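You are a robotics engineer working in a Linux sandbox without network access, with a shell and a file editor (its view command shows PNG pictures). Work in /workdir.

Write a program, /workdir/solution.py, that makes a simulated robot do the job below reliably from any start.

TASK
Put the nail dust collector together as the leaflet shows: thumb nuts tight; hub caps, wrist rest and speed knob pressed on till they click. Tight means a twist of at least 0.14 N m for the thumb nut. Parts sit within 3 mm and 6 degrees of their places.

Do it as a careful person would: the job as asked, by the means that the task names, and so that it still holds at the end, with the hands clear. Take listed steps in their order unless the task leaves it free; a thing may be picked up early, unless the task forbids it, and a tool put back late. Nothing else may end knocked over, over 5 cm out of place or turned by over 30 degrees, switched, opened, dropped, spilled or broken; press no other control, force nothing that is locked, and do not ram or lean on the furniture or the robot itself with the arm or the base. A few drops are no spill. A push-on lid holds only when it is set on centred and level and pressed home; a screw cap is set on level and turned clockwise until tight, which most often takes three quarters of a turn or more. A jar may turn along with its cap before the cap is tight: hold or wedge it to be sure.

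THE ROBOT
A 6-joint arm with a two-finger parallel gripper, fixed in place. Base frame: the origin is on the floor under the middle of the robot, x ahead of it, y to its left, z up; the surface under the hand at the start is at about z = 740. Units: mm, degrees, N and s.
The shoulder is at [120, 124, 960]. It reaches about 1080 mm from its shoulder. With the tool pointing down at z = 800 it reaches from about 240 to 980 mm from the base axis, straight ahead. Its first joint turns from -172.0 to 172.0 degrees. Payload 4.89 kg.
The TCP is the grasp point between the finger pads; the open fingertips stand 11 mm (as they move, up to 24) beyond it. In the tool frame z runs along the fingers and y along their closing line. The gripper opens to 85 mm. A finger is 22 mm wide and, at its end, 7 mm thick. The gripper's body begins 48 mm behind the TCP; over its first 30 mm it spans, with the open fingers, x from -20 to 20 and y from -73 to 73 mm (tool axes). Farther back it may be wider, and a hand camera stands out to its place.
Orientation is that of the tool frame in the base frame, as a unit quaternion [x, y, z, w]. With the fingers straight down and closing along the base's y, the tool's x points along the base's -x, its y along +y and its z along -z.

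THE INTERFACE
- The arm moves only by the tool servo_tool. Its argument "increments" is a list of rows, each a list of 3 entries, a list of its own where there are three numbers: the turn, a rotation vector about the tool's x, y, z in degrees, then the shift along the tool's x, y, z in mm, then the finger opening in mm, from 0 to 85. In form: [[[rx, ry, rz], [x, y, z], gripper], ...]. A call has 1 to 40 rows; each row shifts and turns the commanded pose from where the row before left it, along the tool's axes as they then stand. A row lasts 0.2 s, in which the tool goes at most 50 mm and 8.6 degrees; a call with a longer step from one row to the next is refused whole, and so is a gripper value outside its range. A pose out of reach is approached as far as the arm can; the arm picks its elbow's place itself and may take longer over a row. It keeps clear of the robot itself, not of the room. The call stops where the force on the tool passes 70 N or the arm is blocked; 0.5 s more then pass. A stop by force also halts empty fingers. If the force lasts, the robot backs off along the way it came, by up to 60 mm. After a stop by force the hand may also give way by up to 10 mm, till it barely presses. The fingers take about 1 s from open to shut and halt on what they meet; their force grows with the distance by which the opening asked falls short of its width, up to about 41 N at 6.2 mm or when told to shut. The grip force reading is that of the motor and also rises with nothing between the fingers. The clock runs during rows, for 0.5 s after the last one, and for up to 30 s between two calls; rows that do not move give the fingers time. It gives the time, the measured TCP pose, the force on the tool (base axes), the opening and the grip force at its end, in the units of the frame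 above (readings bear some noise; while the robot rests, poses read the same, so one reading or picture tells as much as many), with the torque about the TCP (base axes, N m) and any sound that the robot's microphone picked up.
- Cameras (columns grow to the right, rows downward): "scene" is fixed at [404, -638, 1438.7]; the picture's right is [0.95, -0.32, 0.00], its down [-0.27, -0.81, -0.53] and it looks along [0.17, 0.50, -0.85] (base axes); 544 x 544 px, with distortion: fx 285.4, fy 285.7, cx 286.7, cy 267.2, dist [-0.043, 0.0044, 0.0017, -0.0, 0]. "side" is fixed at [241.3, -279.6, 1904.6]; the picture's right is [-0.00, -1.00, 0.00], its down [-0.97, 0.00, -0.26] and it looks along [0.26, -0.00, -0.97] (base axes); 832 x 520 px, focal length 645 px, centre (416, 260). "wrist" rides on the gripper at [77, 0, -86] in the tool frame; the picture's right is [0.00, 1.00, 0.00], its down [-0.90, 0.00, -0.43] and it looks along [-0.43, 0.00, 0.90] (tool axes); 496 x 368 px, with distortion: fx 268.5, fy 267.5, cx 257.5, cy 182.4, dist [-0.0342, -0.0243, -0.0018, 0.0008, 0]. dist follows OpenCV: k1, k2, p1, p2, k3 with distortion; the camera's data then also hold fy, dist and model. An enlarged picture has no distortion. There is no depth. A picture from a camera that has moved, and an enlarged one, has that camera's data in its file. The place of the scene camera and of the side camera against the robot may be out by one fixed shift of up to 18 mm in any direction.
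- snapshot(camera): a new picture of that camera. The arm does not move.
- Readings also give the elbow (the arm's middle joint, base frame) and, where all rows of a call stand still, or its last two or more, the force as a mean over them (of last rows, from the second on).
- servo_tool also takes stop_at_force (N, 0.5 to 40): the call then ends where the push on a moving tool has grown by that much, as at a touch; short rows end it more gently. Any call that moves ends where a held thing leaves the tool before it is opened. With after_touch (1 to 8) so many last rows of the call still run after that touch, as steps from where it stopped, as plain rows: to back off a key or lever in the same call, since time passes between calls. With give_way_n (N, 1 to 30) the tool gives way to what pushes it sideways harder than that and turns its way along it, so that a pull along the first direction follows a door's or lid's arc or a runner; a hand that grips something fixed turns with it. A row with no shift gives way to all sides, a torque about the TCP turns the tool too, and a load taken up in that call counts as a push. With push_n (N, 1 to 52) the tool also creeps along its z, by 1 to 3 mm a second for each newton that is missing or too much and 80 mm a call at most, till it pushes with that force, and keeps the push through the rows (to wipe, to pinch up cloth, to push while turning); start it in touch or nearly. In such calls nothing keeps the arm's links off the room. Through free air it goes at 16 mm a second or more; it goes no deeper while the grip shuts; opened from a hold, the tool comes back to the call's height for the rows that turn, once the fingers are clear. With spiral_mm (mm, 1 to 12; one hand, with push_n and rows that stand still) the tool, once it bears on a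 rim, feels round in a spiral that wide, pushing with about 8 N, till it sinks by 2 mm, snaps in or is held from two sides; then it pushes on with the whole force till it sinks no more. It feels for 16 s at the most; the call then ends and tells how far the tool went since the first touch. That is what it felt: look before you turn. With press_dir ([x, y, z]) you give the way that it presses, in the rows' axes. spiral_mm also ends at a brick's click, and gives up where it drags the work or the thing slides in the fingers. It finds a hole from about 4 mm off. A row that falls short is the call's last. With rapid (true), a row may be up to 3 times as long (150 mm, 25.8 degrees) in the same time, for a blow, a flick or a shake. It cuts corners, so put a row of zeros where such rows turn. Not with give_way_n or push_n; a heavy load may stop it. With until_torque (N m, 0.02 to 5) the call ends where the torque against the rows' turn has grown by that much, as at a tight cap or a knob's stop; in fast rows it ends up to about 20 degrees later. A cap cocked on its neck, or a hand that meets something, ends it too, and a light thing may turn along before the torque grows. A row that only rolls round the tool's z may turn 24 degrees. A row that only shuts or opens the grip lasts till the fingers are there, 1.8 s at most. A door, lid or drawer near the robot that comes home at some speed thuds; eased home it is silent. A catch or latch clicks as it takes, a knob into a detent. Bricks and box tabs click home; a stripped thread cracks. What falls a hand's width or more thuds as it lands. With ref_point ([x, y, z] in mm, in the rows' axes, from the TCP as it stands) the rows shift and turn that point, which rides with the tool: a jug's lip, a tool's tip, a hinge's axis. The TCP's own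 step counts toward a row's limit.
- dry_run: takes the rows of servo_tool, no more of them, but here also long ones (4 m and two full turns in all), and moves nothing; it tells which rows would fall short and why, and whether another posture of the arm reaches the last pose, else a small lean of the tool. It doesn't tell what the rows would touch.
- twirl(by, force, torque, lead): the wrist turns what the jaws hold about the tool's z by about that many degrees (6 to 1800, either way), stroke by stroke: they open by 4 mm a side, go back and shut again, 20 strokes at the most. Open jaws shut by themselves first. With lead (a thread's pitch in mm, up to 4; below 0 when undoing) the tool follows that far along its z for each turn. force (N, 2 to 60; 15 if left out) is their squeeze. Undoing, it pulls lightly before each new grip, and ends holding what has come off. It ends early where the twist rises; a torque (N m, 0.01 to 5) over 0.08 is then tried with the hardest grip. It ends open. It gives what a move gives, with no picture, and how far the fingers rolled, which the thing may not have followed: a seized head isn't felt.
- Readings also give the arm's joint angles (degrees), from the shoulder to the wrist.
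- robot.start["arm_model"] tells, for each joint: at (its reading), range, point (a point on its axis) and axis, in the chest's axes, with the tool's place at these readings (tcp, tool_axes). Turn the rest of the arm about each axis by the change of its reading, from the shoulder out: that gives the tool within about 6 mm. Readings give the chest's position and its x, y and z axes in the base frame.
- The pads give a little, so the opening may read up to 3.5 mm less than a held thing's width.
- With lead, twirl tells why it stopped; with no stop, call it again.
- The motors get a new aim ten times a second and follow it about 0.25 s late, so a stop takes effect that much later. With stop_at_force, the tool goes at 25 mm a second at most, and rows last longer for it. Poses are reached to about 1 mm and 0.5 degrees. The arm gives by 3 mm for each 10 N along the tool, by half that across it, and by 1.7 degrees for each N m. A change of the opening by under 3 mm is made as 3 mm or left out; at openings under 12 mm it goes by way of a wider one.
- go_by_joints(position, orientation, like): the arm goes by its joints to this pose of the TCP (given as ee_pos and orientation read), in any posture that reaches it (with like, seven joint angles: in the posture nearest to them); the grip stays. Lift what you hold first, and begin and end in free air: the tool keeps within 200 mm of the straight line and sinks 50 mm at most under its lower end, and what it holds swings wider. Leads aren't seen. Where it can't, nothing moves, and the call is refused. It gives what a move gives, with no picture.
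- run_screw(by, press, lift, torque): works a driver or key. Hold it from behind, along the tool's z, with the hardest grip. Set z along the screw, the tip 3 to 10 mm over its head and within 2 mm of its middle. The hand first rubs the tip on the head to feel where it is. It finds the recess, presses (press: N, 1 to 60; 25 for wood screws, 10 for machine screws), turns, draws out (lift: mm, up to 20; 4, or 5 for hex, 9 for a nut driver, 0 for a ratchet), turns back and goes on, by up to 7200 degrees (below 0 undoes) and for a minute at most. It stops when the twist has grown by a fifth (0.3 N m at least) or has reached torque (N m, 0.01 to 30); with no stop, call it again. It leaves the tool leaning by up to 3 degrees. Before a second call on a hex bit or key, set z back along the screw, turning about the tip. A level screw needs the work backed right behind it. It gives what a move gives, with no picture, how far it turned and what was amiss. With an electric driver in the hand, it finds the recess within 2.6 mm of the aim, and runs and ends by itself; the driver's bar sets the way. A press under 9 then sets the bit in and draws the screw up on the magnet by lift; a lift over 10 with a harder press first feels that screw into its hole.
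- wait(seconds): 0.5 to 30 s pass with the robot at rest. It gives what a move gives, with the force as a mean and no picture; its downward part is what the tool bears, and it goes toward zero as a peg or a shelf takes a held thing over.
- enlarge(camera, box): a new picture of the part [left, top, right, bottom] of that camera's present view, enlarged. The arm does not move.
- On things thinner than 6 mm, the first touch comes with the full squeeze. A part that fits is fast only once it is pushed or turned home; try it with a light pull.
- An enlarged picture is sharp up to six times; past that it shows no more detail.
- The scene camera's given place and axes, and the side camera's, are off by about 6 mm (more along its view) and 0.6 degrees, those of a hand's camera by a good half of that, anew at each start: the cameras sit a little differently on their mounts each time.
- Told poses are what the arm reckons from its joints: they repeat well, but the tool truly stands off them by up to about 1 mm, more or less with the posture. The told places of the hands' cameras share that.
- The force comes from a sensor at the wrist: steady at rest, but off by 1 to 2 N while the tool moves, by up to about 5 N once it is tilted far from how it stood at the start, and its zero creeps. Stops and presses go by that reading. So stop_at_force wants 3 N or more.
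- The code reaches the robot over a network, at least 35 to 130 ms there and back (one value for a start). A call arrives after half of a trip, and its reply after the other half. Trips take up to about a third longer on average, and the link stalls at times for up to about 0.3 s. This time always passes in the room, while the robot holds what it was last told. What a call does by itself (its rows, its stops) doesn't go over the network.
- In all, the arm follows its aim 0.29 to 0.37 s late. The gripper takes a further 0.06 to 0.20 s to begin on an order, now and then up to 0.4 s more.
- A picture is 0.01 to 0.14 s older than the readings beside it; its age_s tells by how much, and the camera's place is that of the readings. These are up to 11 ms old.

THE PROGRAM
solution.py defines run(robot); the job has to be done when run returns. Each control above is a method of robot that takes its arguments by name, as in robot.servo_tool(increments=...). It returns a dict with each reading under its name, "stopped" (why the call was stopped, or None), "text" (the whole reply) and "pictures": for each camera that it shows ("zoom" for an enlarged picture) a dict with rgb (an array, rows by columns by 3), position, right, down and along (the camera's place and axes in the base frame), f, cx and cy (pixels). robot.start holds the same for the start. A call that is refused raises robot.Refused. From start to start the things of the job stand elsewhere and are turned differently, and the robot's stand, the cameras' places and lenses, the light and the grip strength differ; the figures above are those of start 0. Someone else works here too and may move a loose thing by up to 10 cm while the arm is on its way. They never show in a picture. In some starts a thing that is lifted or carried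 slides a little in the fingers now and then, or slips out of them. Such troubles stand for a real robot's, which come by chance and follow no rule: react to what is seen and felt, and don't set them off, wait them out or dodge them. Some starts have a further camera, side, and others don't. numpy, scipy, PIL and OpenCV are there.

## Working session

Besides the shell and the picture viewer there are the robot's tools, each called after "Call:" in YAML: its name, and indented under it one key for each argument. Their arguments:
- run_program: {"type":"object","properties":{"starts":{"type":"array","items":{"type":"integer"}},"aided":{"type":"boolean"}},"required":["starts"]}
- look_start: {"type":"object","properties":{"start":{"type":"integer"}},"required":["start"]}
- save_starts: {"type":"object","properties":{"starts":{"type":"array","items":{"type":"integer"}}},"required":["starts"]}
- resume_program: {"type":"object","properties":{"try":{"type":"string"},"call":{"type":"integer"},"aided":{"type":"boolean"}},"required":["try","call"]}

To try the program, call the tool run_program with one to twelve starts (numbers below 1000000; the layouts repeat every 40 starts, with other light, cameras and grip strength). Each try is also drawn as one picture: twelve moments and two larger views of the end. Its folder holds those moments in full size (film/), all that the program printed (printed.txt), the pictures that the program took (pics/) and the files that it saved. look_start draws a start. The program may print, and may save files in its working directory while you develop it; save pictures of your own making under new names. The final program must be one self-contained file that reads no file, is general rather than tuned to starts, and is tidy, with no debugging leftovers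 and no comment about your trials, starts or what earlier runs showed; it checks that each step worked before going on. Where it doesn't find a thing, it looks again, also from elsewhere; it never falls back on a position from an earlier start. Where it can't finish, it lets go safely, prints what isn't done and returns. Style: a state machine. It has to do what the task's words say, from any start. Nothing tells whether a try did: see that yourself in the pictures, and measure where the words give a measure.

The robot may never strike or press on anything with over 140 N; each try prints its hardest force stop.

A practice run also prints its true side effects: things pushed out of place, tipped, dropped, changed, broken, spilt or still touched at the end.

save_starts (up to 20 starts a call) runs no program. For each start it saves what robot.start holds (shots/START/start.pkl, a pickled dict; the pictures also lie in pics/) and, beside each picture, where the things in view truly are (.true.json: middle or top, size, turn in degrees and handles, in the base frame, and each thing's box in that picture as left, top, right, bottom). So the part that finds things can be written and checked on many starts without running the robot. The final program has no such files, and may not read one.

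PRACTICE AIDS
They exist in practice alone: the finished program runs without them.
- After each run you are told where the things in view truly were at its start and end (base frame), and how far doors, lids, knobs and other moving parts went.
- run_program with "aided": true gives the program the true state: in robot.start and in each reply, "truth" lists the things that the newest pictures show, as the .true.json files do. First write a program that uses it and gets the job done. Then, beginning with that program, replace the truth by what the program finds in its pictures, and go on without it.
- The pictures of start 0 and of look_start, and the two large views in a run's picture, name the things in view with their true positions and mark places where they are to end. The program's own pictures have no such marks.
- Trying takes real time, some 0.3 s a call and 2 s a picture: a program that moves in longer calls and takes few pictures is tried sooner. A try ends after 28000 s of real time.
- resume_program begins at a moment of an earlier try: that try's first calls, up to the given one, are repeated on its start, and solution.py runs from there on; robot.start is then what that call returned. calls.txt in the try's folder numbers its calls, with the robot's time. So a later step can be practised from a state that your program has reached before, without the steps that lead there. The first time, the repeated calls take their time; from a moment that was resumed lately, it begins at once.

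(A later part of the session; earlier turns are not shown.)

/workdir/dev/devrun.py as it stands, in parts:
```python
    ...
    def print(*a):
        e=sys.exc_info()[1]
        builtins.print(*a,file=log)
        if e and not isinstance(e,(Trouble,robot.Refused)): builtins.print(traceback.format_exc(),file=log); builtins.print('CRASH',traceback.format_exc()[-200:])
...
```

Call:
run_program:
  starts: [130,131,132,133,134,135,137,138,139,140,141,143]
  aided: false

```text
start 130: the program ran to its end; ended at 1498 s after 434 calls; force stops 0; side effects: none; picture: runs/041_start130/film.png
truly, at the start (base frame, mm): dust collector base middle [673.0, -466.0, 794.0], turned -86.0 degrees; fan motor middle [835.0, -404.0, 766.0], turned -97.0 degrees; fan rotor middle [454.0, -526.0, 749.0], turned 93.0 degrees; fan motor middle [465.0, -367.0, 766.0], turned 127.0 degrees; fan rotor middle [488.0, -635.0, 749.0], turned 84.0 degrees; fan duct middle [791.0, -90.0, 781.0], turned 8.0 degrees; pleated filter middle [609.0, -136.0, 751.0], turned -94.0 degrees; grille middle [691.0, -788.0, 748.0], turned -77.0 degrees; hub cap middle [569.0, -652.0, 746.0], turned 144.0 degrees; hub cap middle [515.0, -808.0, 746.0], turned 76.0 degrees; thumb nut middle [786.0, -196.0, 746.0], turned 147.0 degrees; thumb nut middle [549.0, -339.0, 746.0], turned -99.0 degrees; thumb nut middle [685.0, -270.0, 746.0], turned -59.0 degrees; thumb nut middle [795.0, -750.0, 746.0], turned -82.0 degrees; wrist rest middle [478.0, -214.0, 767.0], turned -78.0 degrees; speed knob middle [452.0, -732.0, 748.0], turned 102.0 degrees
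truly, at the end (base frame, mm): dust collector base middle [673.0, -465.0, 794.0], turned -86.0 degrees; fan motor middle [697.0, -418.0, 778.0], turned -86.0 degrees; fan rotor middle [703.0, -509.0, 787.0], turned 107.0 degrees; fan motor middle [703.0, -509.0, 778.0], turned -176.0 degrees; fan rotor middle [697.0, -418.0, 787.0], turned 108.0 degrees; fan duct middle [700.0, -463.0, 793.0], turned -86.0 degrees; pleated filter middle [700.0, -463.0, 823.0], turned -86.0 degrees; grille middle [701.0, -463.0, 843.0], turned -86.0 degrees; hub cap middle [703.0, -509.0, 803.0], turned 158.0 degrees; hub cap middle [697.0, -418.0, 803.0], turned 99.0 degrees; thumb nut middle [676.0, -574.0, 844.0], turned 91.0 degrees; thumb nut middle [740.0, -570.0, 844.0], turned -155.0 degrees; thumb nut middle [660.0, -357.0, 844.0], turned -95.0 degrees; thumb nut middle [724.0, -352.0, 844.0], turned -90.0 degrees; wrist rest middle [610.0, -445.0, 801.0], turned -86.0 degrees; speed knob middle [619.0, -558.0, 782.0], turned 165.0 degrees
insert: the grille doesn't go in
The dust collector is put together.

start 131: the program ran to its end; ended at 1371 s after 395 calls; force stops 0; side effects: none; picture: runs/041_start131/film.png
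truly, at the start (base frame, mm): dust collector base middle [614.0, -301.0, 794.0], turned -94.0 degrees; fan motor middle [465.0, -545.0, 766.0], turned -81.0 degrees; fan rotor middle [559.0, -509.0, 749.0], turned -87.0 degrees; fan motor middle [674.0, -474.0, 766.0], turned -162.0 degrees; fan rotor middle [485.0, -704.0, 749.0], turned 28.0 degrees; fan duct middle [733.0, -23.0, 781.0], turned -66.0 degrees; pleated filter middle [581.0, -19.0, 751.0], turned -91.0 degrees; grille middle [820.0, -675.0, 748.0], turned -161.0 degrees; hub cap middle [668.0, -537.0, 746.0], turned 155.0 degrees; hub cap middle [463.0, -606.0, 746.0], turned 16.0 degrees; thumb nut middle [459.0, -192.0, 746.0], turned -40.0 degrees; thumb nut middle [791.0, -358.0, 746.0], turned 23.0 degrees; thumb nut middle [799.0, -429.0, 746.0], turned 121.0 degrees; thumb nut middle [646.0, -590.0, 746.0], turned 74.0 degrees; wrist rest middle [410.0, -35.0, 767.0], turned -77.0 degrees; speed knob middle [389.0, -307.0, 748.0], turned 18.0 degrees
truly, at the end (base frame, mm): dust collector base middle [613.0, -301.0, 794.0], turned -94.0 degrees; fan motor middle [636.0, -349.0, 778.0], turned -4.0 degrees; fan rotor middle [636.0, -349.0, 787.0], turned -76.0 degrees; fan motor middle [643.0, -258.0, 778.0], turned 176.0 degrees; fan rotor middle [643.0, -258.0, 787.0], turned 49.0 degrees; fan duct middle [639.0, -304.0, 793.0], turned -94.0 degrees; pleated filter middle [639.0, -304.0, 823.0], turned -94.0 degrees; grille middle [641.0, -304.0, 843.0], turned -94.0 degrees; hub cap middle [643.0, -258.0, 803.0], turned 170.0 degrees; hub cap middle [636.0, -349.0, 803.0], turned 46.0 degrees; thumb nut middle [664.0, -414.0, 844.0], turned -100.0 degrees; thumb nut middle [615.0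, -192.0, 844.0], turned 86.0 degrees; thumb nut middle [600.0, -410.0, 844.0], turned 79.0 degrees; thumb nut middle [679.0, -197.0, 844.0], turned 169.0 degrees; wrist rest middle [554.0, -272.0, 801.0], turned -94.0 degrees; speed knob middle [546.0, -385.0, 782.0], turned 19.0 degrees
The dust collector is put together.

start 132: the program ran to its end; ended at 1466 s after 406 calls; force stops 0; side effects: none; picture: runs/041_start132/film.png
truly, at the start (base frame, mm): dust collector base middle [618.0, -242.0, 794.0], turned -76.0 degrees; fan motor middle [397.0, -432.0, 766.0], turned 164.0 degrees; fan rotor middle [457.0, -577.0, 749.0], turned -101.0 degrees; fan motor middle [421.0, -259.0, 766.0], turned 86.0 degrees; fan rotor middle [490.0, -470.0, 749.0], turned -163.0 degrees; fan duct middle [756.0, 78.0, 781.0], turned 110.0 degrees; pleated filter middle [549.0, 22.0, 751.0], turned -71.0 degrees; grille middle [748.0, -573.0, 748.0], turned -92.0 degrees; hub cap middle [370.0, -66.0, 746.0], turned 166.0 degrees; hub cap middle [625.0, -449.0, 746.0], turned -159.0 degrees; thumb nut middle [791.0, -79.0, 746.0], turned -18.0 degrees; thumb nut middle [687.0, -411.0, 746.0], turned -87.0 degrees; thumb nut middle [472.0, -180.0, 746.0], turned 57.0 degrees; thumb nut middle [471.0, -394.0, 746.0], turned 8.0 degrees; wrist rest middle [429.0, -18.0, 767.0], turned -87.0 degrees; speed knob middle [542.0, -659.0, 748.0], turned -168.0 degrees
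truly, at the end (base frame, mm): dust collector base middle [618.0, -241.0, 794.0], turned -75.0 degrees; fan motor middle [633.0, -190.0, 778.0], turned -165.0 degrees; fan rotor middle [632.0, -191.0, 787.0], turned -68.0 degrees; fan motor middle [656.0, -279.0, 778.0], turned 105.0 degrees; fan rotor middle [656.0, -279.0, 787.0], turned -139.0 degrees; fan duct middle [644.0, -234.0, 793.0], turned 105.0 degrees; pleated filter middle [645.0, -235.0, 823.0], turned -75.0 degrees; grille middle [645.0, -235.0, 843.0], turned -75.0 degrees; hub cap middle [656.0, -279.0, 803.0], turned 166.0 degrees; hub cap middle [633.0, -190.0, 803.0], turned -148.0 degrees; thumb nut middle [648.0, -121.0, 844.0], turned -63.0 degrees; thumb nut middle [641.0, -348.0, 844.0], turned -116.0 degrees; thumb nut middle [703.0, -332.0, 844.0], turned -6.0 degrees; thumb nut middle [586.0, -137.0, 844.0], turned -6.0 degrees; wrist rest middle [553.0, -233.0, 801.0], turned -75.0 degrees; speed knob middle [582.0, -342.0, 782.0], turned -112.0 degrees
pick: the fingers didn't close on the fan rotor
The dust collector is put together.

start 133: the program ran to its end; ended at 1564 s after 445 calls; force stops 0; side effects: none; picture: runs/041_start133/film.png
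truly, at the start (base frame, mm): dust collector base middle [762.0, -295.0, 794.0], turned -81.0 degrees; fan motor middle [609.0, -136.0, 766.0], turned 121.0 degrees; fan rotor middle [557.0, -605.0, 749.0], turned -92.0 degrees; fan motor middle [726.0, -477.0, 766.0], turned -81.0 degrees; fan rotor middle [684.0, -684.0, 749.0], turned 7.0 degrees; fan duct middle [869.0, 57.0, 781.0], turned -134.0 degrees; pleated filter middle [702.0, -45.0, 751.0], turned -90.0 degrees; grille middle [855.0, -595.0, 748.0], turned -70.0 degrees; hub cap middle [583.0, -375.0, 746.0], turned -5.0 degrees; hub cap middle [734.0, -554.0, 746.0], turned 59.0 degrees; thumb nut middle [863.0, -87.0, 746.0], turned 175.0 degrees; thumb nut middle [593.0, -291.0, 746.0], turned 86.0 degrees; thumb nut middle [933.0, -427.0, 746.0], turned 172.0 degrees; thumb nut middle [946.0, -162.0, 746.0], turned 121.0 degrees; wrist rest middle [567.0, 5.0, 767.0], turned 49.0 degrees; speed knob middle [556.0, -436.0, 748.0], turned -49.0 degrees
truly, at the end (base frame, mm): dust collector base middle [762.0, -295.0, 794.0], turned -80.0 degrees; fan motor middle [796.0, -335.0, 778.0], turned 100.0 degrees; fan rotor middle [781.0, -245.0, 787.0], turned -60.0 degrees; fan motor middle [781.0, -245.0, 778.0], turned -81.0 degrees; fan rotor middle [796.0, -335.0, 787.0], turned 26.0 degrees; fan duct middle [789.0, -291.0, 793.0], turned -80.0 degrees; pleated filter middle [790.0, -291.0, 823.0], turned -81.0 degrees; grille middle [789.0, -290.0, 843.0], turned -81.0 degrees; hub cap middle [796.0, -335.0, 803.0], turned 8.0 degrees; hub cap middle [781.0, -245.0, 803.0], turned 81.0 degrees; thumb nut middle [739.0, -188.0, 844.0], turned 137.0 degrees; thumb nut middle [839.0, -392.0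, 844.0], turned 40.0 degrees; thumb nut middle [803.0, -177.0, 844.0], turned -8.0 degrees; thumb nut middle [776.0, -403.0, 844.0], turned 80.0 degrees; wrist rest middle [698.0, -280.0, 801.0], turned 100.0 degrees; speed knob middle [717.0, -391.0, 782.0], turned 17.0 degrees
pick: the fingers didn't close on the thumb nut
The dust collector is put together.

start 134: the program ran to its end; ended at 1478 s after 436 calls; force stops 0; side effects: none; picture: runs/041_start134/film.png
truly, at the start (base frame, mm): dust collector base middle [626.0, -367.0, 794.0], turned -96.0 degrees; fan motor middle [478.0, -451.0, 766.0], turned -7.0 degrees; fan rotor middle [456.0, -674.0, 749.0], turned 111.0 degrees; fan motor middle [402.0, -305.0, 766.0], turned 14.0 degrees; fan rotor middle [573.0, -668.0, 749.0], turned -100.0 degrees; fan duct middle [705.0, -87.0, 781.0], turned -85.0 degrees; pleated filter middle [531.0, -97.0, 751.0], turned -88.0 degrees; grille middle [768.0, -746.0, 748.0], turned 168.0 degrees; hub cap middle [570.0, -545.0, 746.0], turned -59.0 degrees; hub cap middle [388.0, -456.0, 746.0], turned 64.0 degrees; thumb nut middle [799.0, -144.0, 746.0], turned 82.0 degrees; thumb nut middle [760.0, -276.0, 746.0], turned 131.0 degrees; thumb nut middle [472.0, -554.0, 746.0], turned -150.0 degrees; thumb nut middle [668.0, -536.0, 746.0], turned 18.0 degrees; wrist rest middle [430.0, -30.0, 767.0], turned 84.0 degrees; speed knob middle [408.0, -393.0, 748.0], turned -78.0 degrees
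truly, at the end (base frame, mm): dust collector base middle [626.0, -368.0, 794.0], turned -97.0 degrees; fan motor middle [658.0, -325.0, 778.0], turned -7.0 degrees; fan rotor middle [647.0, -416.0, 787.0], turned 127.0 degrees; fan motor middle [647.0, -416.0, 778.0], turned 83.0 degrees; fan rotor middle [658.0, -325.0, 787.0], turned -76.0 degrees; fan duct middle [652.0, -371.0, 793.0], turned -97.0 degrees; pleated filter middle [652.0, -370.0, 823.0], turned -97.0 degrees; grille middle [653.0, -371.0, 843.0], turned -96.0 degrees; hub cap middle [658.0, -325.0, 803.0], turned -36.0 degrees; hub cap middle [647.0, -416.0, 803.0], turned 83.0 degrees; thumb nut middle [697.0, -266.0, 844.0], turned 49.0 degrees; thumb nut middle [633.0, -259.0, 844.0], turned 103.0 degrees; thumb nut middle [672.0, -483.0, 844.0], turned 175.0 degrees; thumb nut middle [608.0, -475.0, 844.0], turned -28.0 degrees; wrist rest middle [568.0, -336.0, 801.0], turned 84.0 degrees; speed knob middle [555.0, -448.0, 782.0], turned -43.0 degrees
lift: the fan motor slipped out of the fingers
The dust collector is put together.

start 135: the program ran to its end; ended at 1529 s after 456 calls; force stops 0; side effects: none; picture: runs/041_start135/film.png
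truly, at the start (base frame, mm): dust collector base middle [670.0, -323.0, 794.0], turned -180.0 degrees; fan motor middle [563.0, -178.0, 766.0], turned -43.0 degrees; fan rotor middle [621.0, -511.0, 749.0], turned -88.0 degrees; fan motor middle [528.0, -460.0, 766.0], turned -27.0 degrees; fan rotor middle [475.0, -621.0, 749.0], turned 94.0 degrees; fan duct middle [718.0, -44.0, 781.0], turned -93.0 degrees; pleated filter middle [602.0, -45.0, 751.0], turned -90.0 degrees; grille middle [749.0, -570.0, 748.0], turned -97.0 degrees; hub cap middle [459.0, -440.0, 746.0], turned 164.0 degrees; hub cap middle [481.0, -305.0, 746.0], turned 28.0 degrees; thumb nut middle [836.0, -73.0, 746.0], turned 0.0 degrees; thumb nut middle [827.0, -365.0, 746.0], turned -171.0 degrees; thumb nut middle [827.0, -123.0, 746.0], turned 151.0 degrees; thumb nut middle [482.0, -251.0, 746.0], turned 82.0 degrees; wrist rest middle [496.0, -22.0, 767.0], turned -102.0 degrees; speed knob middle [471.0, -544.0, 748.0], turned 148.0 degrees
truly, at the end (base frame, mm): dust collector base middle [670.0, -323.0, 794.0], turned 180.0 degrees; fan motor middle [624.0, -350.0, 778.0], turned -90.0 degrees; fan rotor middle [715.0, -349.0, 787.0], turned -72.0 degrees; fan motor middle [715.0, -350.0, 778.0], turned 0.0 degrees; fan rotor middle [624.0, -350.0, 787.0], turned 119.0 degrees; fan duct middle [670.0, -350.0, 793.0], turned 0.0 degrees; pleated filter middle [670.0, -351.0, 823.0], turned 180.0 degrees; grille middle [670.0, -350.0, 843.0], turned 180.0 degrees; hub cap middle [715.0, -350.0, 803.0], turned -180.0 degrees; hub cap middle [624.0, -350.0, 803.0], turned 42.0 degrees; thumb nut middle [779.0, -382.0, 844.0], turned -48.0 degrees; thumb nut middle [561.0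, -317.0, 844.0], turned 142.0 degrees; thumb nut middle [779.0, -318.0, 844.0], turned 109.0 degrees; thumb nut middle [561.0, -381.0, 844.0], turned 17.0 degrees; wrist rest middle [695.0, -262.0, 801.0], turned 0.0 degrees; speed knob middle [582.0, -262.0, 782.0], turned 145.0 degrees
carry: the wrist rest slipped out of the fingers
The dust collector is put together.

start 137: the program ran to its end; ended at 1528 s after 448 calls; force stops 0; side effects: none; picture: runs/041_start137/film.png
truly, at the start (base frame, mm): dust collector base middle [599.0, -348.0, 794.0], turned -87.0 degrees; fan motor middle [431.0, -149.0, 766.0], turned 66.0 degrees; fan rotor middle [555.0, -696.0, 749.0], turned 32.0 degrees; fan motor middle [436.0, -81.0, 766.0], turned -158.0 degrees; fan rotor middle [805.0, -575.0, 749.0], turned 172.0 degrees; fan duct middle [776.0, -8.0, 781.0], turned 108.0 degrees; pleated filter middle [610.0, -77.0, 751.0], turned -96.0 degrees; grille middle [811.0, -755.0, 748.0], turned -179.0 degrees; hub cap middle [489.0, -519.0, 746.0], turned 160.0 degrees; hub cap middle [449.0, -468.0, 746.0], turned 115.0 degrees; thumb nut middle [751.0, -149.0, 746.0], turned 42.0 degrees; thumb nut middle [802.0, -245.0, 746.0], turned 15.0 degrees; thumb nut middle [829.0, -406.0, 746.0], turned -111.0 degrees; thumb nut middle [660.0, -552.0, 746.0], turned 2.0 degrees; wrist rest middle [508.0, -117.0, 767.0], turned -88.0 degrees; speed knob middle [491.0, -582.0, 748.0], turned -66.0 degrees
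truly, at the end (base frame, mm): dust collector base middle [596.0, -347.0, 794.0], turned -86.0 degrees; fan motor middle [620.0, -299.0, 778.0], turned 94.0 degrees; fan rotor middle [627.0, -390.0, 787.0], turned 57.0 degrees; fan motor middle [626.0, -390.0, 778.0], turned -176.0 degrees; fan rotor middle [620.0, -299.0, 787.0], turned 174.0 degrees; fan duct middle [623.0, -345.0, 793.0], turned 94.0 degrees; pleated filter middle [622.0, -345.0, 823.0], turned -86.0 degrees; grille middle [623.0, -344.0, 843.0], turned -86.0 degrees; hub cap middle [620.0, -299.0, 803.0], turned 175.0 degrees; hub cap middle [626.0, -390.0, 803.0], turned 129.0 degrees; thumb nut middle [662.0, -452.0, 844.0], turned -44.0 degrees; thumb nut middle [584.0, -238.0, 844.0], turned -22.0 degrees; thumb nut middle [598.0, -456.0, 844.0], turned -153.0 degrees; thumb nut middle [648.0, -234.0, 844.0], turned -15.0 degrees; wrist rest middle [533.0, -326.0, 801.0], turned -86.0 degrees; speed knob middle [541.0, -439.0, 782.0], turned -81.0 degrees
The dust collector is put together.

start 138: the program ran to its end; ended at 1704 s after 522 calls; force stops 0; side effects: none; picture: runs/041_start138/film.png
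truly, at the start (base frame, mm): dust collector base middle [668.0, -363.0, 794.0], turned -89.0 degrees; fan motor middle [759.0, -132.0, 766.0], turned 109.0 degrees; fan rotor middle [821.0, -502.0, 749.0], turned 99.0 degrees; fan motor middle [494.0, -310.0, 766.0], turned -119.0 degrees; fan rotor middle [548.0, -645.0, 749.0], turned 40.0 degrees; fan duct middle [784.0, 12.0, 781.0], turned 13.0 degrees; pleated filter middle [602.0, -66.0, 751.0], turned -91.0 degrees; grille middle [813.0, -678.0, 748.0], turned -21.0 degrees; hub cap middle [468.0, -440.0, 746.0], turned -110.0 degrees; hub cap middle [523.0, -238.0, 746.0], turned 30.0 degrees; thumb nut middle [850.0, -244.0, 746.0], turned 149.0 degrees; thumb nut middle [804.0, -340.0, 746.0], turned 52.0 degrees; thumb nut middle [840.0, -148.0, 746.0], turned -57.0 degrees; thumb nut middle [790.0, -289.0, 746.0], turned 122.0 degrees; wrist rest middle [476.0, -75.0, 767.0], turned -60.0 degrees; speed knob middle [512.0, -419.0, 748.0], turned 20.0 degrees
truly, at the end (base frame, mm): dust collector base middle [668.0, -363.0, 794.0], turned -89.0 degrees; fan motor middle [695.0, -317.0, 778.0], turned 91.0 degrees; fan rotor middle [695.0, -317.0, 787.0], turned 100.0 degrees; fan motor middle [696.0, -409.0, 778.0], turned -89.0 degrees; fan rotor middle [696.0, -409.0, 787.0], turned 53.0 degrees; fan duct middle [695.0, -363.0, 793.0], turned -89.0 degrees; pleated filter middle [695.0, -362.0, 823.0], turned -89.0 degrees; grille middle [696.0, -363.0, 843.0], turned 91.0 degrees; hub cap middle [695.0, -317.0, 803.0], turned -98.0 degrees; hub cap middle [696.0, -409.0, 803.0], turned 21.0 degrees; thumb nut middle [665.0, -472.0, 844.0], turned 85.0 degrees; thumb nut middle [726.0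, -253.0, 844.0], turned 24.0 degrees; thumb nut middle [662.0, -254.0, 844.0], turned -96.0 degrees; thumb nut middle [729.0, -471.0, 844.0], turned 23.0 degrees; wrist rest middle [607.0, -339.0, 801.0], turned -89.0 degrees; speed knob middle [609.0, -452.0, 782.0], turned 23.0 degrees
carry: the hub cap slipped out of the fingers
lift: the filter slipped out of the fingers
pick: the fingers didn't close on the filter
lift: the wrist rest slipped out of the fingers
The dust collector is put together.

start 139: the program ran to its end; ended at 1404 s after 371 calls; force stops 0; side effects: none; picture: runs/041_start139/film.png
truly, at the start (base frame, mm): dust collector base middle [568.0, -327.0, 794.0], turned -91.0 degrees; fan motor middle [363.0, -416.0, 766.0], turned -55.0 degrees; fan rotor middle [494.0, -527.0, 749.0], turned -138.0 degrees; fan motor middle [383.0, -550.0, 766.0], turned -111.0 degrees; fan rotor middle [455.0, -727.0, 749.0], turned -61.0 degrees; fan duct middle [674.0, 60.0, 781.0], turned 119.0 degrees; pleated filter middle [514.0, -51.0, 751.0], turned 90.0 degrees; grille middle [646.0, -694.0, 748.0], turned -82.0 degrees; hub cap middle [709.0, -411.0, 746.0], turned -65.0 degrees; hub cap middle [433.0, -647.0, 746.0], turned 49.0 degrees; thumb nut middle [434.0, -297.0, 746.0], turned -47.0 degrees; thumb nut middle [641.0, -153.0, 746.0], turned -158.0 degrees; thumb nut middle [699.0, -474.0, 746.0], turned -49.0 degrees; thumb nut middle [707.0, -331.0, 746.0], turned -118.0 degrees; wrist rest middle [374.0, -153.0, 767.0], turned -149.0 degrees; speed knob middle [408.0, -483.0, 748.0], turned 27.0 degrees
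truly, at the end (base frame, mm): dust collector base middle [570.0, -326.0, 794.0], turned -91.0 degrees; fan motor middle [596.0, -372.0, 778.0], turned -1.0 degrees; fan rotor middle [596.0, -373.0, 787.0], turned -124.0 degrees; fan motor middle [598.0, -280.0, 778.0], turned -91.0 degrees; fan rotor middle [598.0, -281.0, 787.0], turned -36.0 degrees; fan duct middle [597.0, -326.0, 793.0], turned 89.0 degrees; pleated filter middle [598.0, -326.0, 823.0], turned 89.0 degrees; grille middle [598.0, -326.0, 843.0], turned -91.0 degrees; hub cap middle [598.0, -280.0, 803.0], turned -63.0 degrees; hub cap middle [596.0, -372.0, 803.0], turned 81.0 degrees; thumb nut middle [627.0, -436.0, 844.0], turned -120.0 degrees; thumb nut middle [568.0, -216.0, 844.0], turned 159.0 degrees; thumb nut middle [563.0, -434.0, 844.0], turned -84.0 degrees; thumb nut middle [632.0, -218.0, 844.0], turned -145.0 degrees; wrist rest middle [510.0, -299.0, 801.0], turned -91.0 degrees; speed knob middle [508.0, -412.0, 782.0], turned -8.0 degrees
The dust collector is put together.

start 140: the program ran to its end; ended at 1514 s after 438 calls; force stops 0; side effects: none; picture: runs/041_start140/film.png
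truly, at the start (base frame, mm): dust collector base middle [626.0, -393.0, 794.0], turned -91.0 degrees; fan motor middle [425.0, -194.0, 766.0], turned -159.0 degrees; fan rotor middle [517.0, -841.0, 749.0], turned -175.0 degrees; fan motor middle [467.0, -389.0, 766.0], turned 165.0 degrees; fan rotor middle [495.0, -627.0, 749.0], turned -1.0 degrees; fan duct middle [725.0, -33.0, 781.0], turned 95.0 degrees; pleated filter middle [593.0, -110.0, 751.0], turned -91.0 degrees; grille middle [748.0, -718.0, 748.0], turned -90.0 degrees; hub cap middle [600.0, -643.0, 746.0], turned -165.0 degrees; hub cap middle [544.0, -701.0, 746.0], turned -91.0 degrees; thumb nut middle [814.0, -432.0, 746.0], turned -170.0 degrees; thumb nut middle [749.0, -466.0, 746.0], turned -22.0 degrees; thumb nut middle [763.0, -370.0, 746.0], turned -64.0 degrees; thumb nut middle [813.0, -558.0, 746.0], turned -140.0 degrees; wrist rest middle [494.0, -165.0, 767.0], turned -94.0 degrees; speed knob middle [584.0, -577.0, 748.0], turned -149.0 degrees
truly, at the end (base frame, mm): dust collector base middle [626.0, -393.0, 794.0], turned -91.0 degrees; fan motor middle [652.0, -439.0, 778.0], turned 179.0 degrees; fan rotor middle [652.0, -440.0, 787.0], turned -170.0 degrees; fan motor middle [654.0, -348.0, 778.0], turned 178.0 degrees; fan rotor middle [653.0, -348.0, 787.0], turned 34.0 degrees; fan duct middle [653.0, -393.0, 793.0], turned 88.0 degrees; pleated filter middle [653.0, -394.0, 823.0], turned -92.0 degrees; grille middle [654.0, -394.0, 843.0], turned 89.0 degrees; hub cap middle [652.0, -439.0, 803.0], turned -151.0 degrees; hub cap middle [654.0, -348.0, 803.0], turned -66.0 degrees; thumb nut middle [618.0, -501.0, 844.0], turned 126.0 degrees; thumb nut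 middle [624.0, -283.0, 844.0], turned 55.0 degrees; thumb nut middle [682.0, -503.0, 844.0], turned -138.0 degrees; thumb nut middle [688.0, -285.0, 844.0], turned 11.0 degrees; wrist rest middle [566.0, -366.0, 801.0], turned -91.0 degrees; speed knob middle [563.0, -479.0, 782.0], turned -105.0 degrees
pick: the fingers didn't close on the fan rotor
The dust collector is put together.

start 141: the program ran to its end; ended at 1578 s after 483 calls; force stops 0; side effects: none; picture: runs/041_start141/film.png
truly, at the start (base frame, mm): dust collector base middle [625.0, -385.0, 794.0], turned -88.0 degrees; fan motor middle [407.0, -417.0, 766.0], turned 25.0 degrees; fan rotor middle [457.0, -541.0, 749.0], turned -175.0 degrees; fan motor middle [486.0, -450.0, 766.0], turned -69.0 degrees; fan rotor middle [522.0, -832.0, 749.0], turned -7.0 degrees; fan duct middle [774.0, -32.0, 781.0], turned -84.0 degrees; pleated filter middle [603.0, -137.0, 751.0], turned -82.0 degrees; grille middle [755.0, -792.0, 748.0], turned 151.0 degrees; hub cap middle [436.0, -648.0, 746.0], turned -54.0 degrees; hub cap middle [386.0, -535.0, 746.0], turned 66.0 degrees; thumb nut middle [719.0, -210.0, 746.0], turned -168.0 degrees; thumb nut middle [540.0, -563.0, 746.0], turned -73.0 degrees; thumb nut middle [671.0, -570.0, 746.0], turned 164.0 degrees; thumb nut middle [485.0, -346.0, 746.0], turned 109.0 degrees; wrist rest middle [424.0, -128.0, 767.0], turned -107.0 degrees; speed knob middle [739.0, -642.0, 748.0], turned -64.0 degrees
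truly, at the end (base frame, mm): dust collector base middle [626.0, -384.0, 794.0], turned -88.0 degrees; fan motor middle [655.0, -430.0, 778.0], turned 92.0 degrees; fan rotor middle [654.0, -430.0, 787.0], turned -162.0 degrees; fan motor middle [652.0, -338.0, 778.0], turned -88.0 degrees; fan rotor middle [652.0, -338.0, 787.0], turned 18.0 degrees; fan duct middle [653.0, -384.0, 793.0], turned -88.0 degrees; pleated filter middle [654.0, -384.0, 823.0], turned -88.0 degrees; grille middle [653.0, -385.0, 843.0], turned -88.0 degrees; hub cap middle [652.0, -338.0, 803.0], turned -22.0 degrees; hub cap middle [655.0, -430.0, 803.0], turned 98.0 degrees; thumb nut middle [618.0, -276.0, 844.0], turned 148.0 degrees; thumb nut middle [682.0, -274.0, 844.0], turned -69.0 degrees; thumb nut middle [625.0, -494.0, 844.0], turned 136.0 degrees; thumb nut middle [689.0, -492.0, 844.0], turned 50.0 degrees; wrist rest middle [564.0, -362.0, 801.0], turned -88.0 degrees; speed knob middle [568.0, -474.0, 782.0], turned -124.0 degrees
carry: the fan motor slipped out of the fingers
carry: the fan rotor slipped out of the fingers
The dust collector is put together.

start 143: the program ran to its end; ended at 1458 s after 427 calls; force stops 0; side effects: none; picture: runs/041_start143/film.png
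truly, at the start (base frame, mm): dust collector base middle [737.0, -351.0, 794.0], turned -84.0 degrees; fan motor middle [560.0, -280.0, 766.0], turned 83.0 degrees; fan rotor middle [745.0, -543.0, 749.0], turned -102.0 degrees; fan motor middle [564.0, -405.0, 766.0], turned -95.0 degrees; fan rotor middle [621.0, -717.0, 749.0], turned -135.0 degrees; fan duct middle [887.0, -34.0, 781.0], turned 35.0 degrees; pleated filter middle [673.0, -70.0, 751.0], turned -71.0 degrees; grille middle [848.0, -716.0, 748.0], turned 154.0 degrees; hub cap middle [558.0, -509.0, 746.0], turned 177.0 degrees; hub cap middle [669.0, -539.0, 746.0], turned 128.0 degrees; thumb nut middle [865.0, -576.0, 746.0], turned 140.0 degrees; thumb nut middle [871.0, -331.0, 746.0], turned 166.0 degrees; thumb nut middle [623.0, -547.0, 746.0], turned -1.0 degrees; thumb nut middle [497.0, -571.0, 746.0], turned 132.0 degrees; wrist rest middle [560.0, -66.0, 767.0], turned -89.0 degrees; speed knob middle [567.0, -349.0, 748.0], turned 152.0 degrees
truly, at the end (base frame, mm): dust collector base middle [737.0, -351.0, 794.0], turned -85.0 degrees; fan motor middle [768.0, -394.0, 778.0], turned 95.0 degrees; fan rotor middle [769.0, -394.0, 787.0], turned -97.0 degrees; fan motor middle [760.0, -303.0, 778.0], turned -85.0 degrees; fan rotor middle [760.0, -303.0, 787.0], turned -103.0 degrees; fan duct middle [764.0, -349.0, 793.0], turned 95.0 degrees; pleated filter middle [765.0, -349.0, 823.0], turned -85.0 degrees; grille middle [764.0, -349.0, 843.0], turned -85.0 degrees; hub cap middle [768.0, -394.0, 803.0], turned -161.0 degrees; hub cap middle [760.0, -303.0, 803.0], turned 151.0 degrees; thumb nut middle [786.0, -237.0, 844.0], turned 123.0 degrees; thumb nut middle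 [742.0, -460.0, 844.0], turned 131.0 degrees; thumb nut middle [722.0, -243.0, 844.0], turned -5.0 degrees; thumb nut middle [806.0, -454.0, 844.0], turned 94.0 degrees; wrist rest middle [673.0, -332.0, 801.0], turned -85.0 degrees; speed knob middle [684.0, -444.0, 782.0], turned 137.0 degrees
The dust collector is put together.
```

```bash
cd /workdir && cmp solution.py tmp/final_v6.py && cmp solution.py runs/041_start143/solution.py && echo same; python - <<'E'
import glob,collections,re
c=collections.Counter(); n=0; clean=0; slipt=0
for f in sorted(glob.glob('runs/039_*/printed.txt')+glob.glob('runs/04[01]_*/printed.txt')):
    L=[l for l in open(f).read().strip().split('\n') if l.strip()]; n+=1
    T=[l for l in L if 'put together' not in l]; clean+=not T; slipt+=any('slipped' in l for l in T)
    for l in T: c['slip' if 'slipped' in l else 'empty' if "didn't close" in l else l]+=1
print(n,clean,slipt,c)
E
grep -nE "#" solution.py | grep -v "# ----" | cut -c1-170; grep -ciE "trial|debug|start [0-9]|open\(" solution.py
```

```text
same
36 17 9 Counter({'slip': 15, 'empty': 10, "check: the wrist rest doesn't sit in its place": 1, 'pick: the fingers met something on their way to the fan motor': 1, "check: the thumb nut doesn't sit in its place": 1, "locate: the grille isn't where it was seen": 1, "insert: the grille doesn't go in": 1})
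335:# Colours against the table's, on a log scale: (lightness, red over green, blue over green), and how much each varies.
870:        middle = apply(guess.pose, 3 * UP) if kind is MOTOR else guess.middle  # a motor shows best by its black foot
2
```

View /workdir/runs/041_start138/film.png

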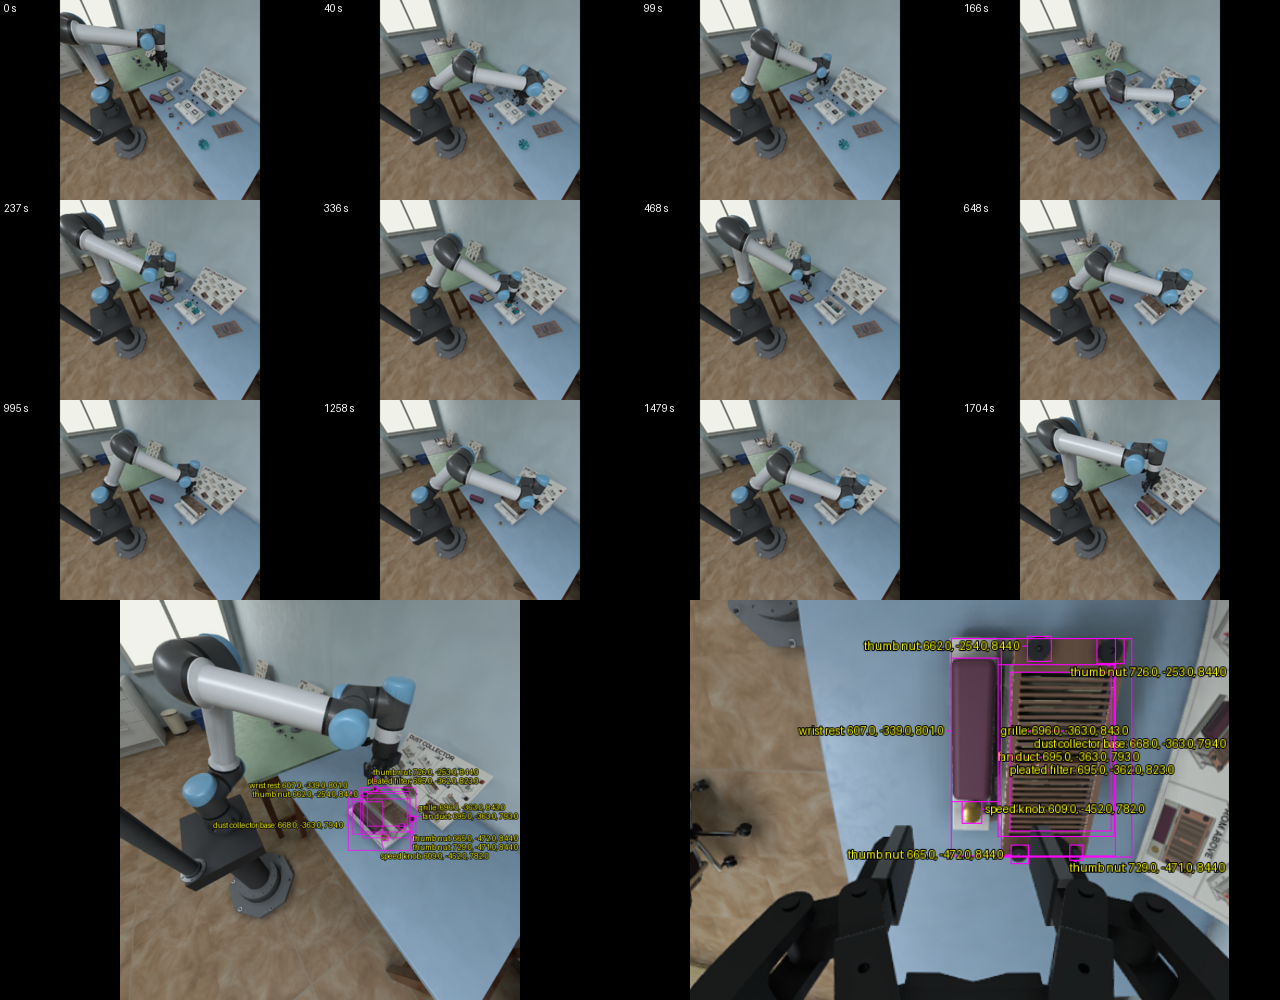

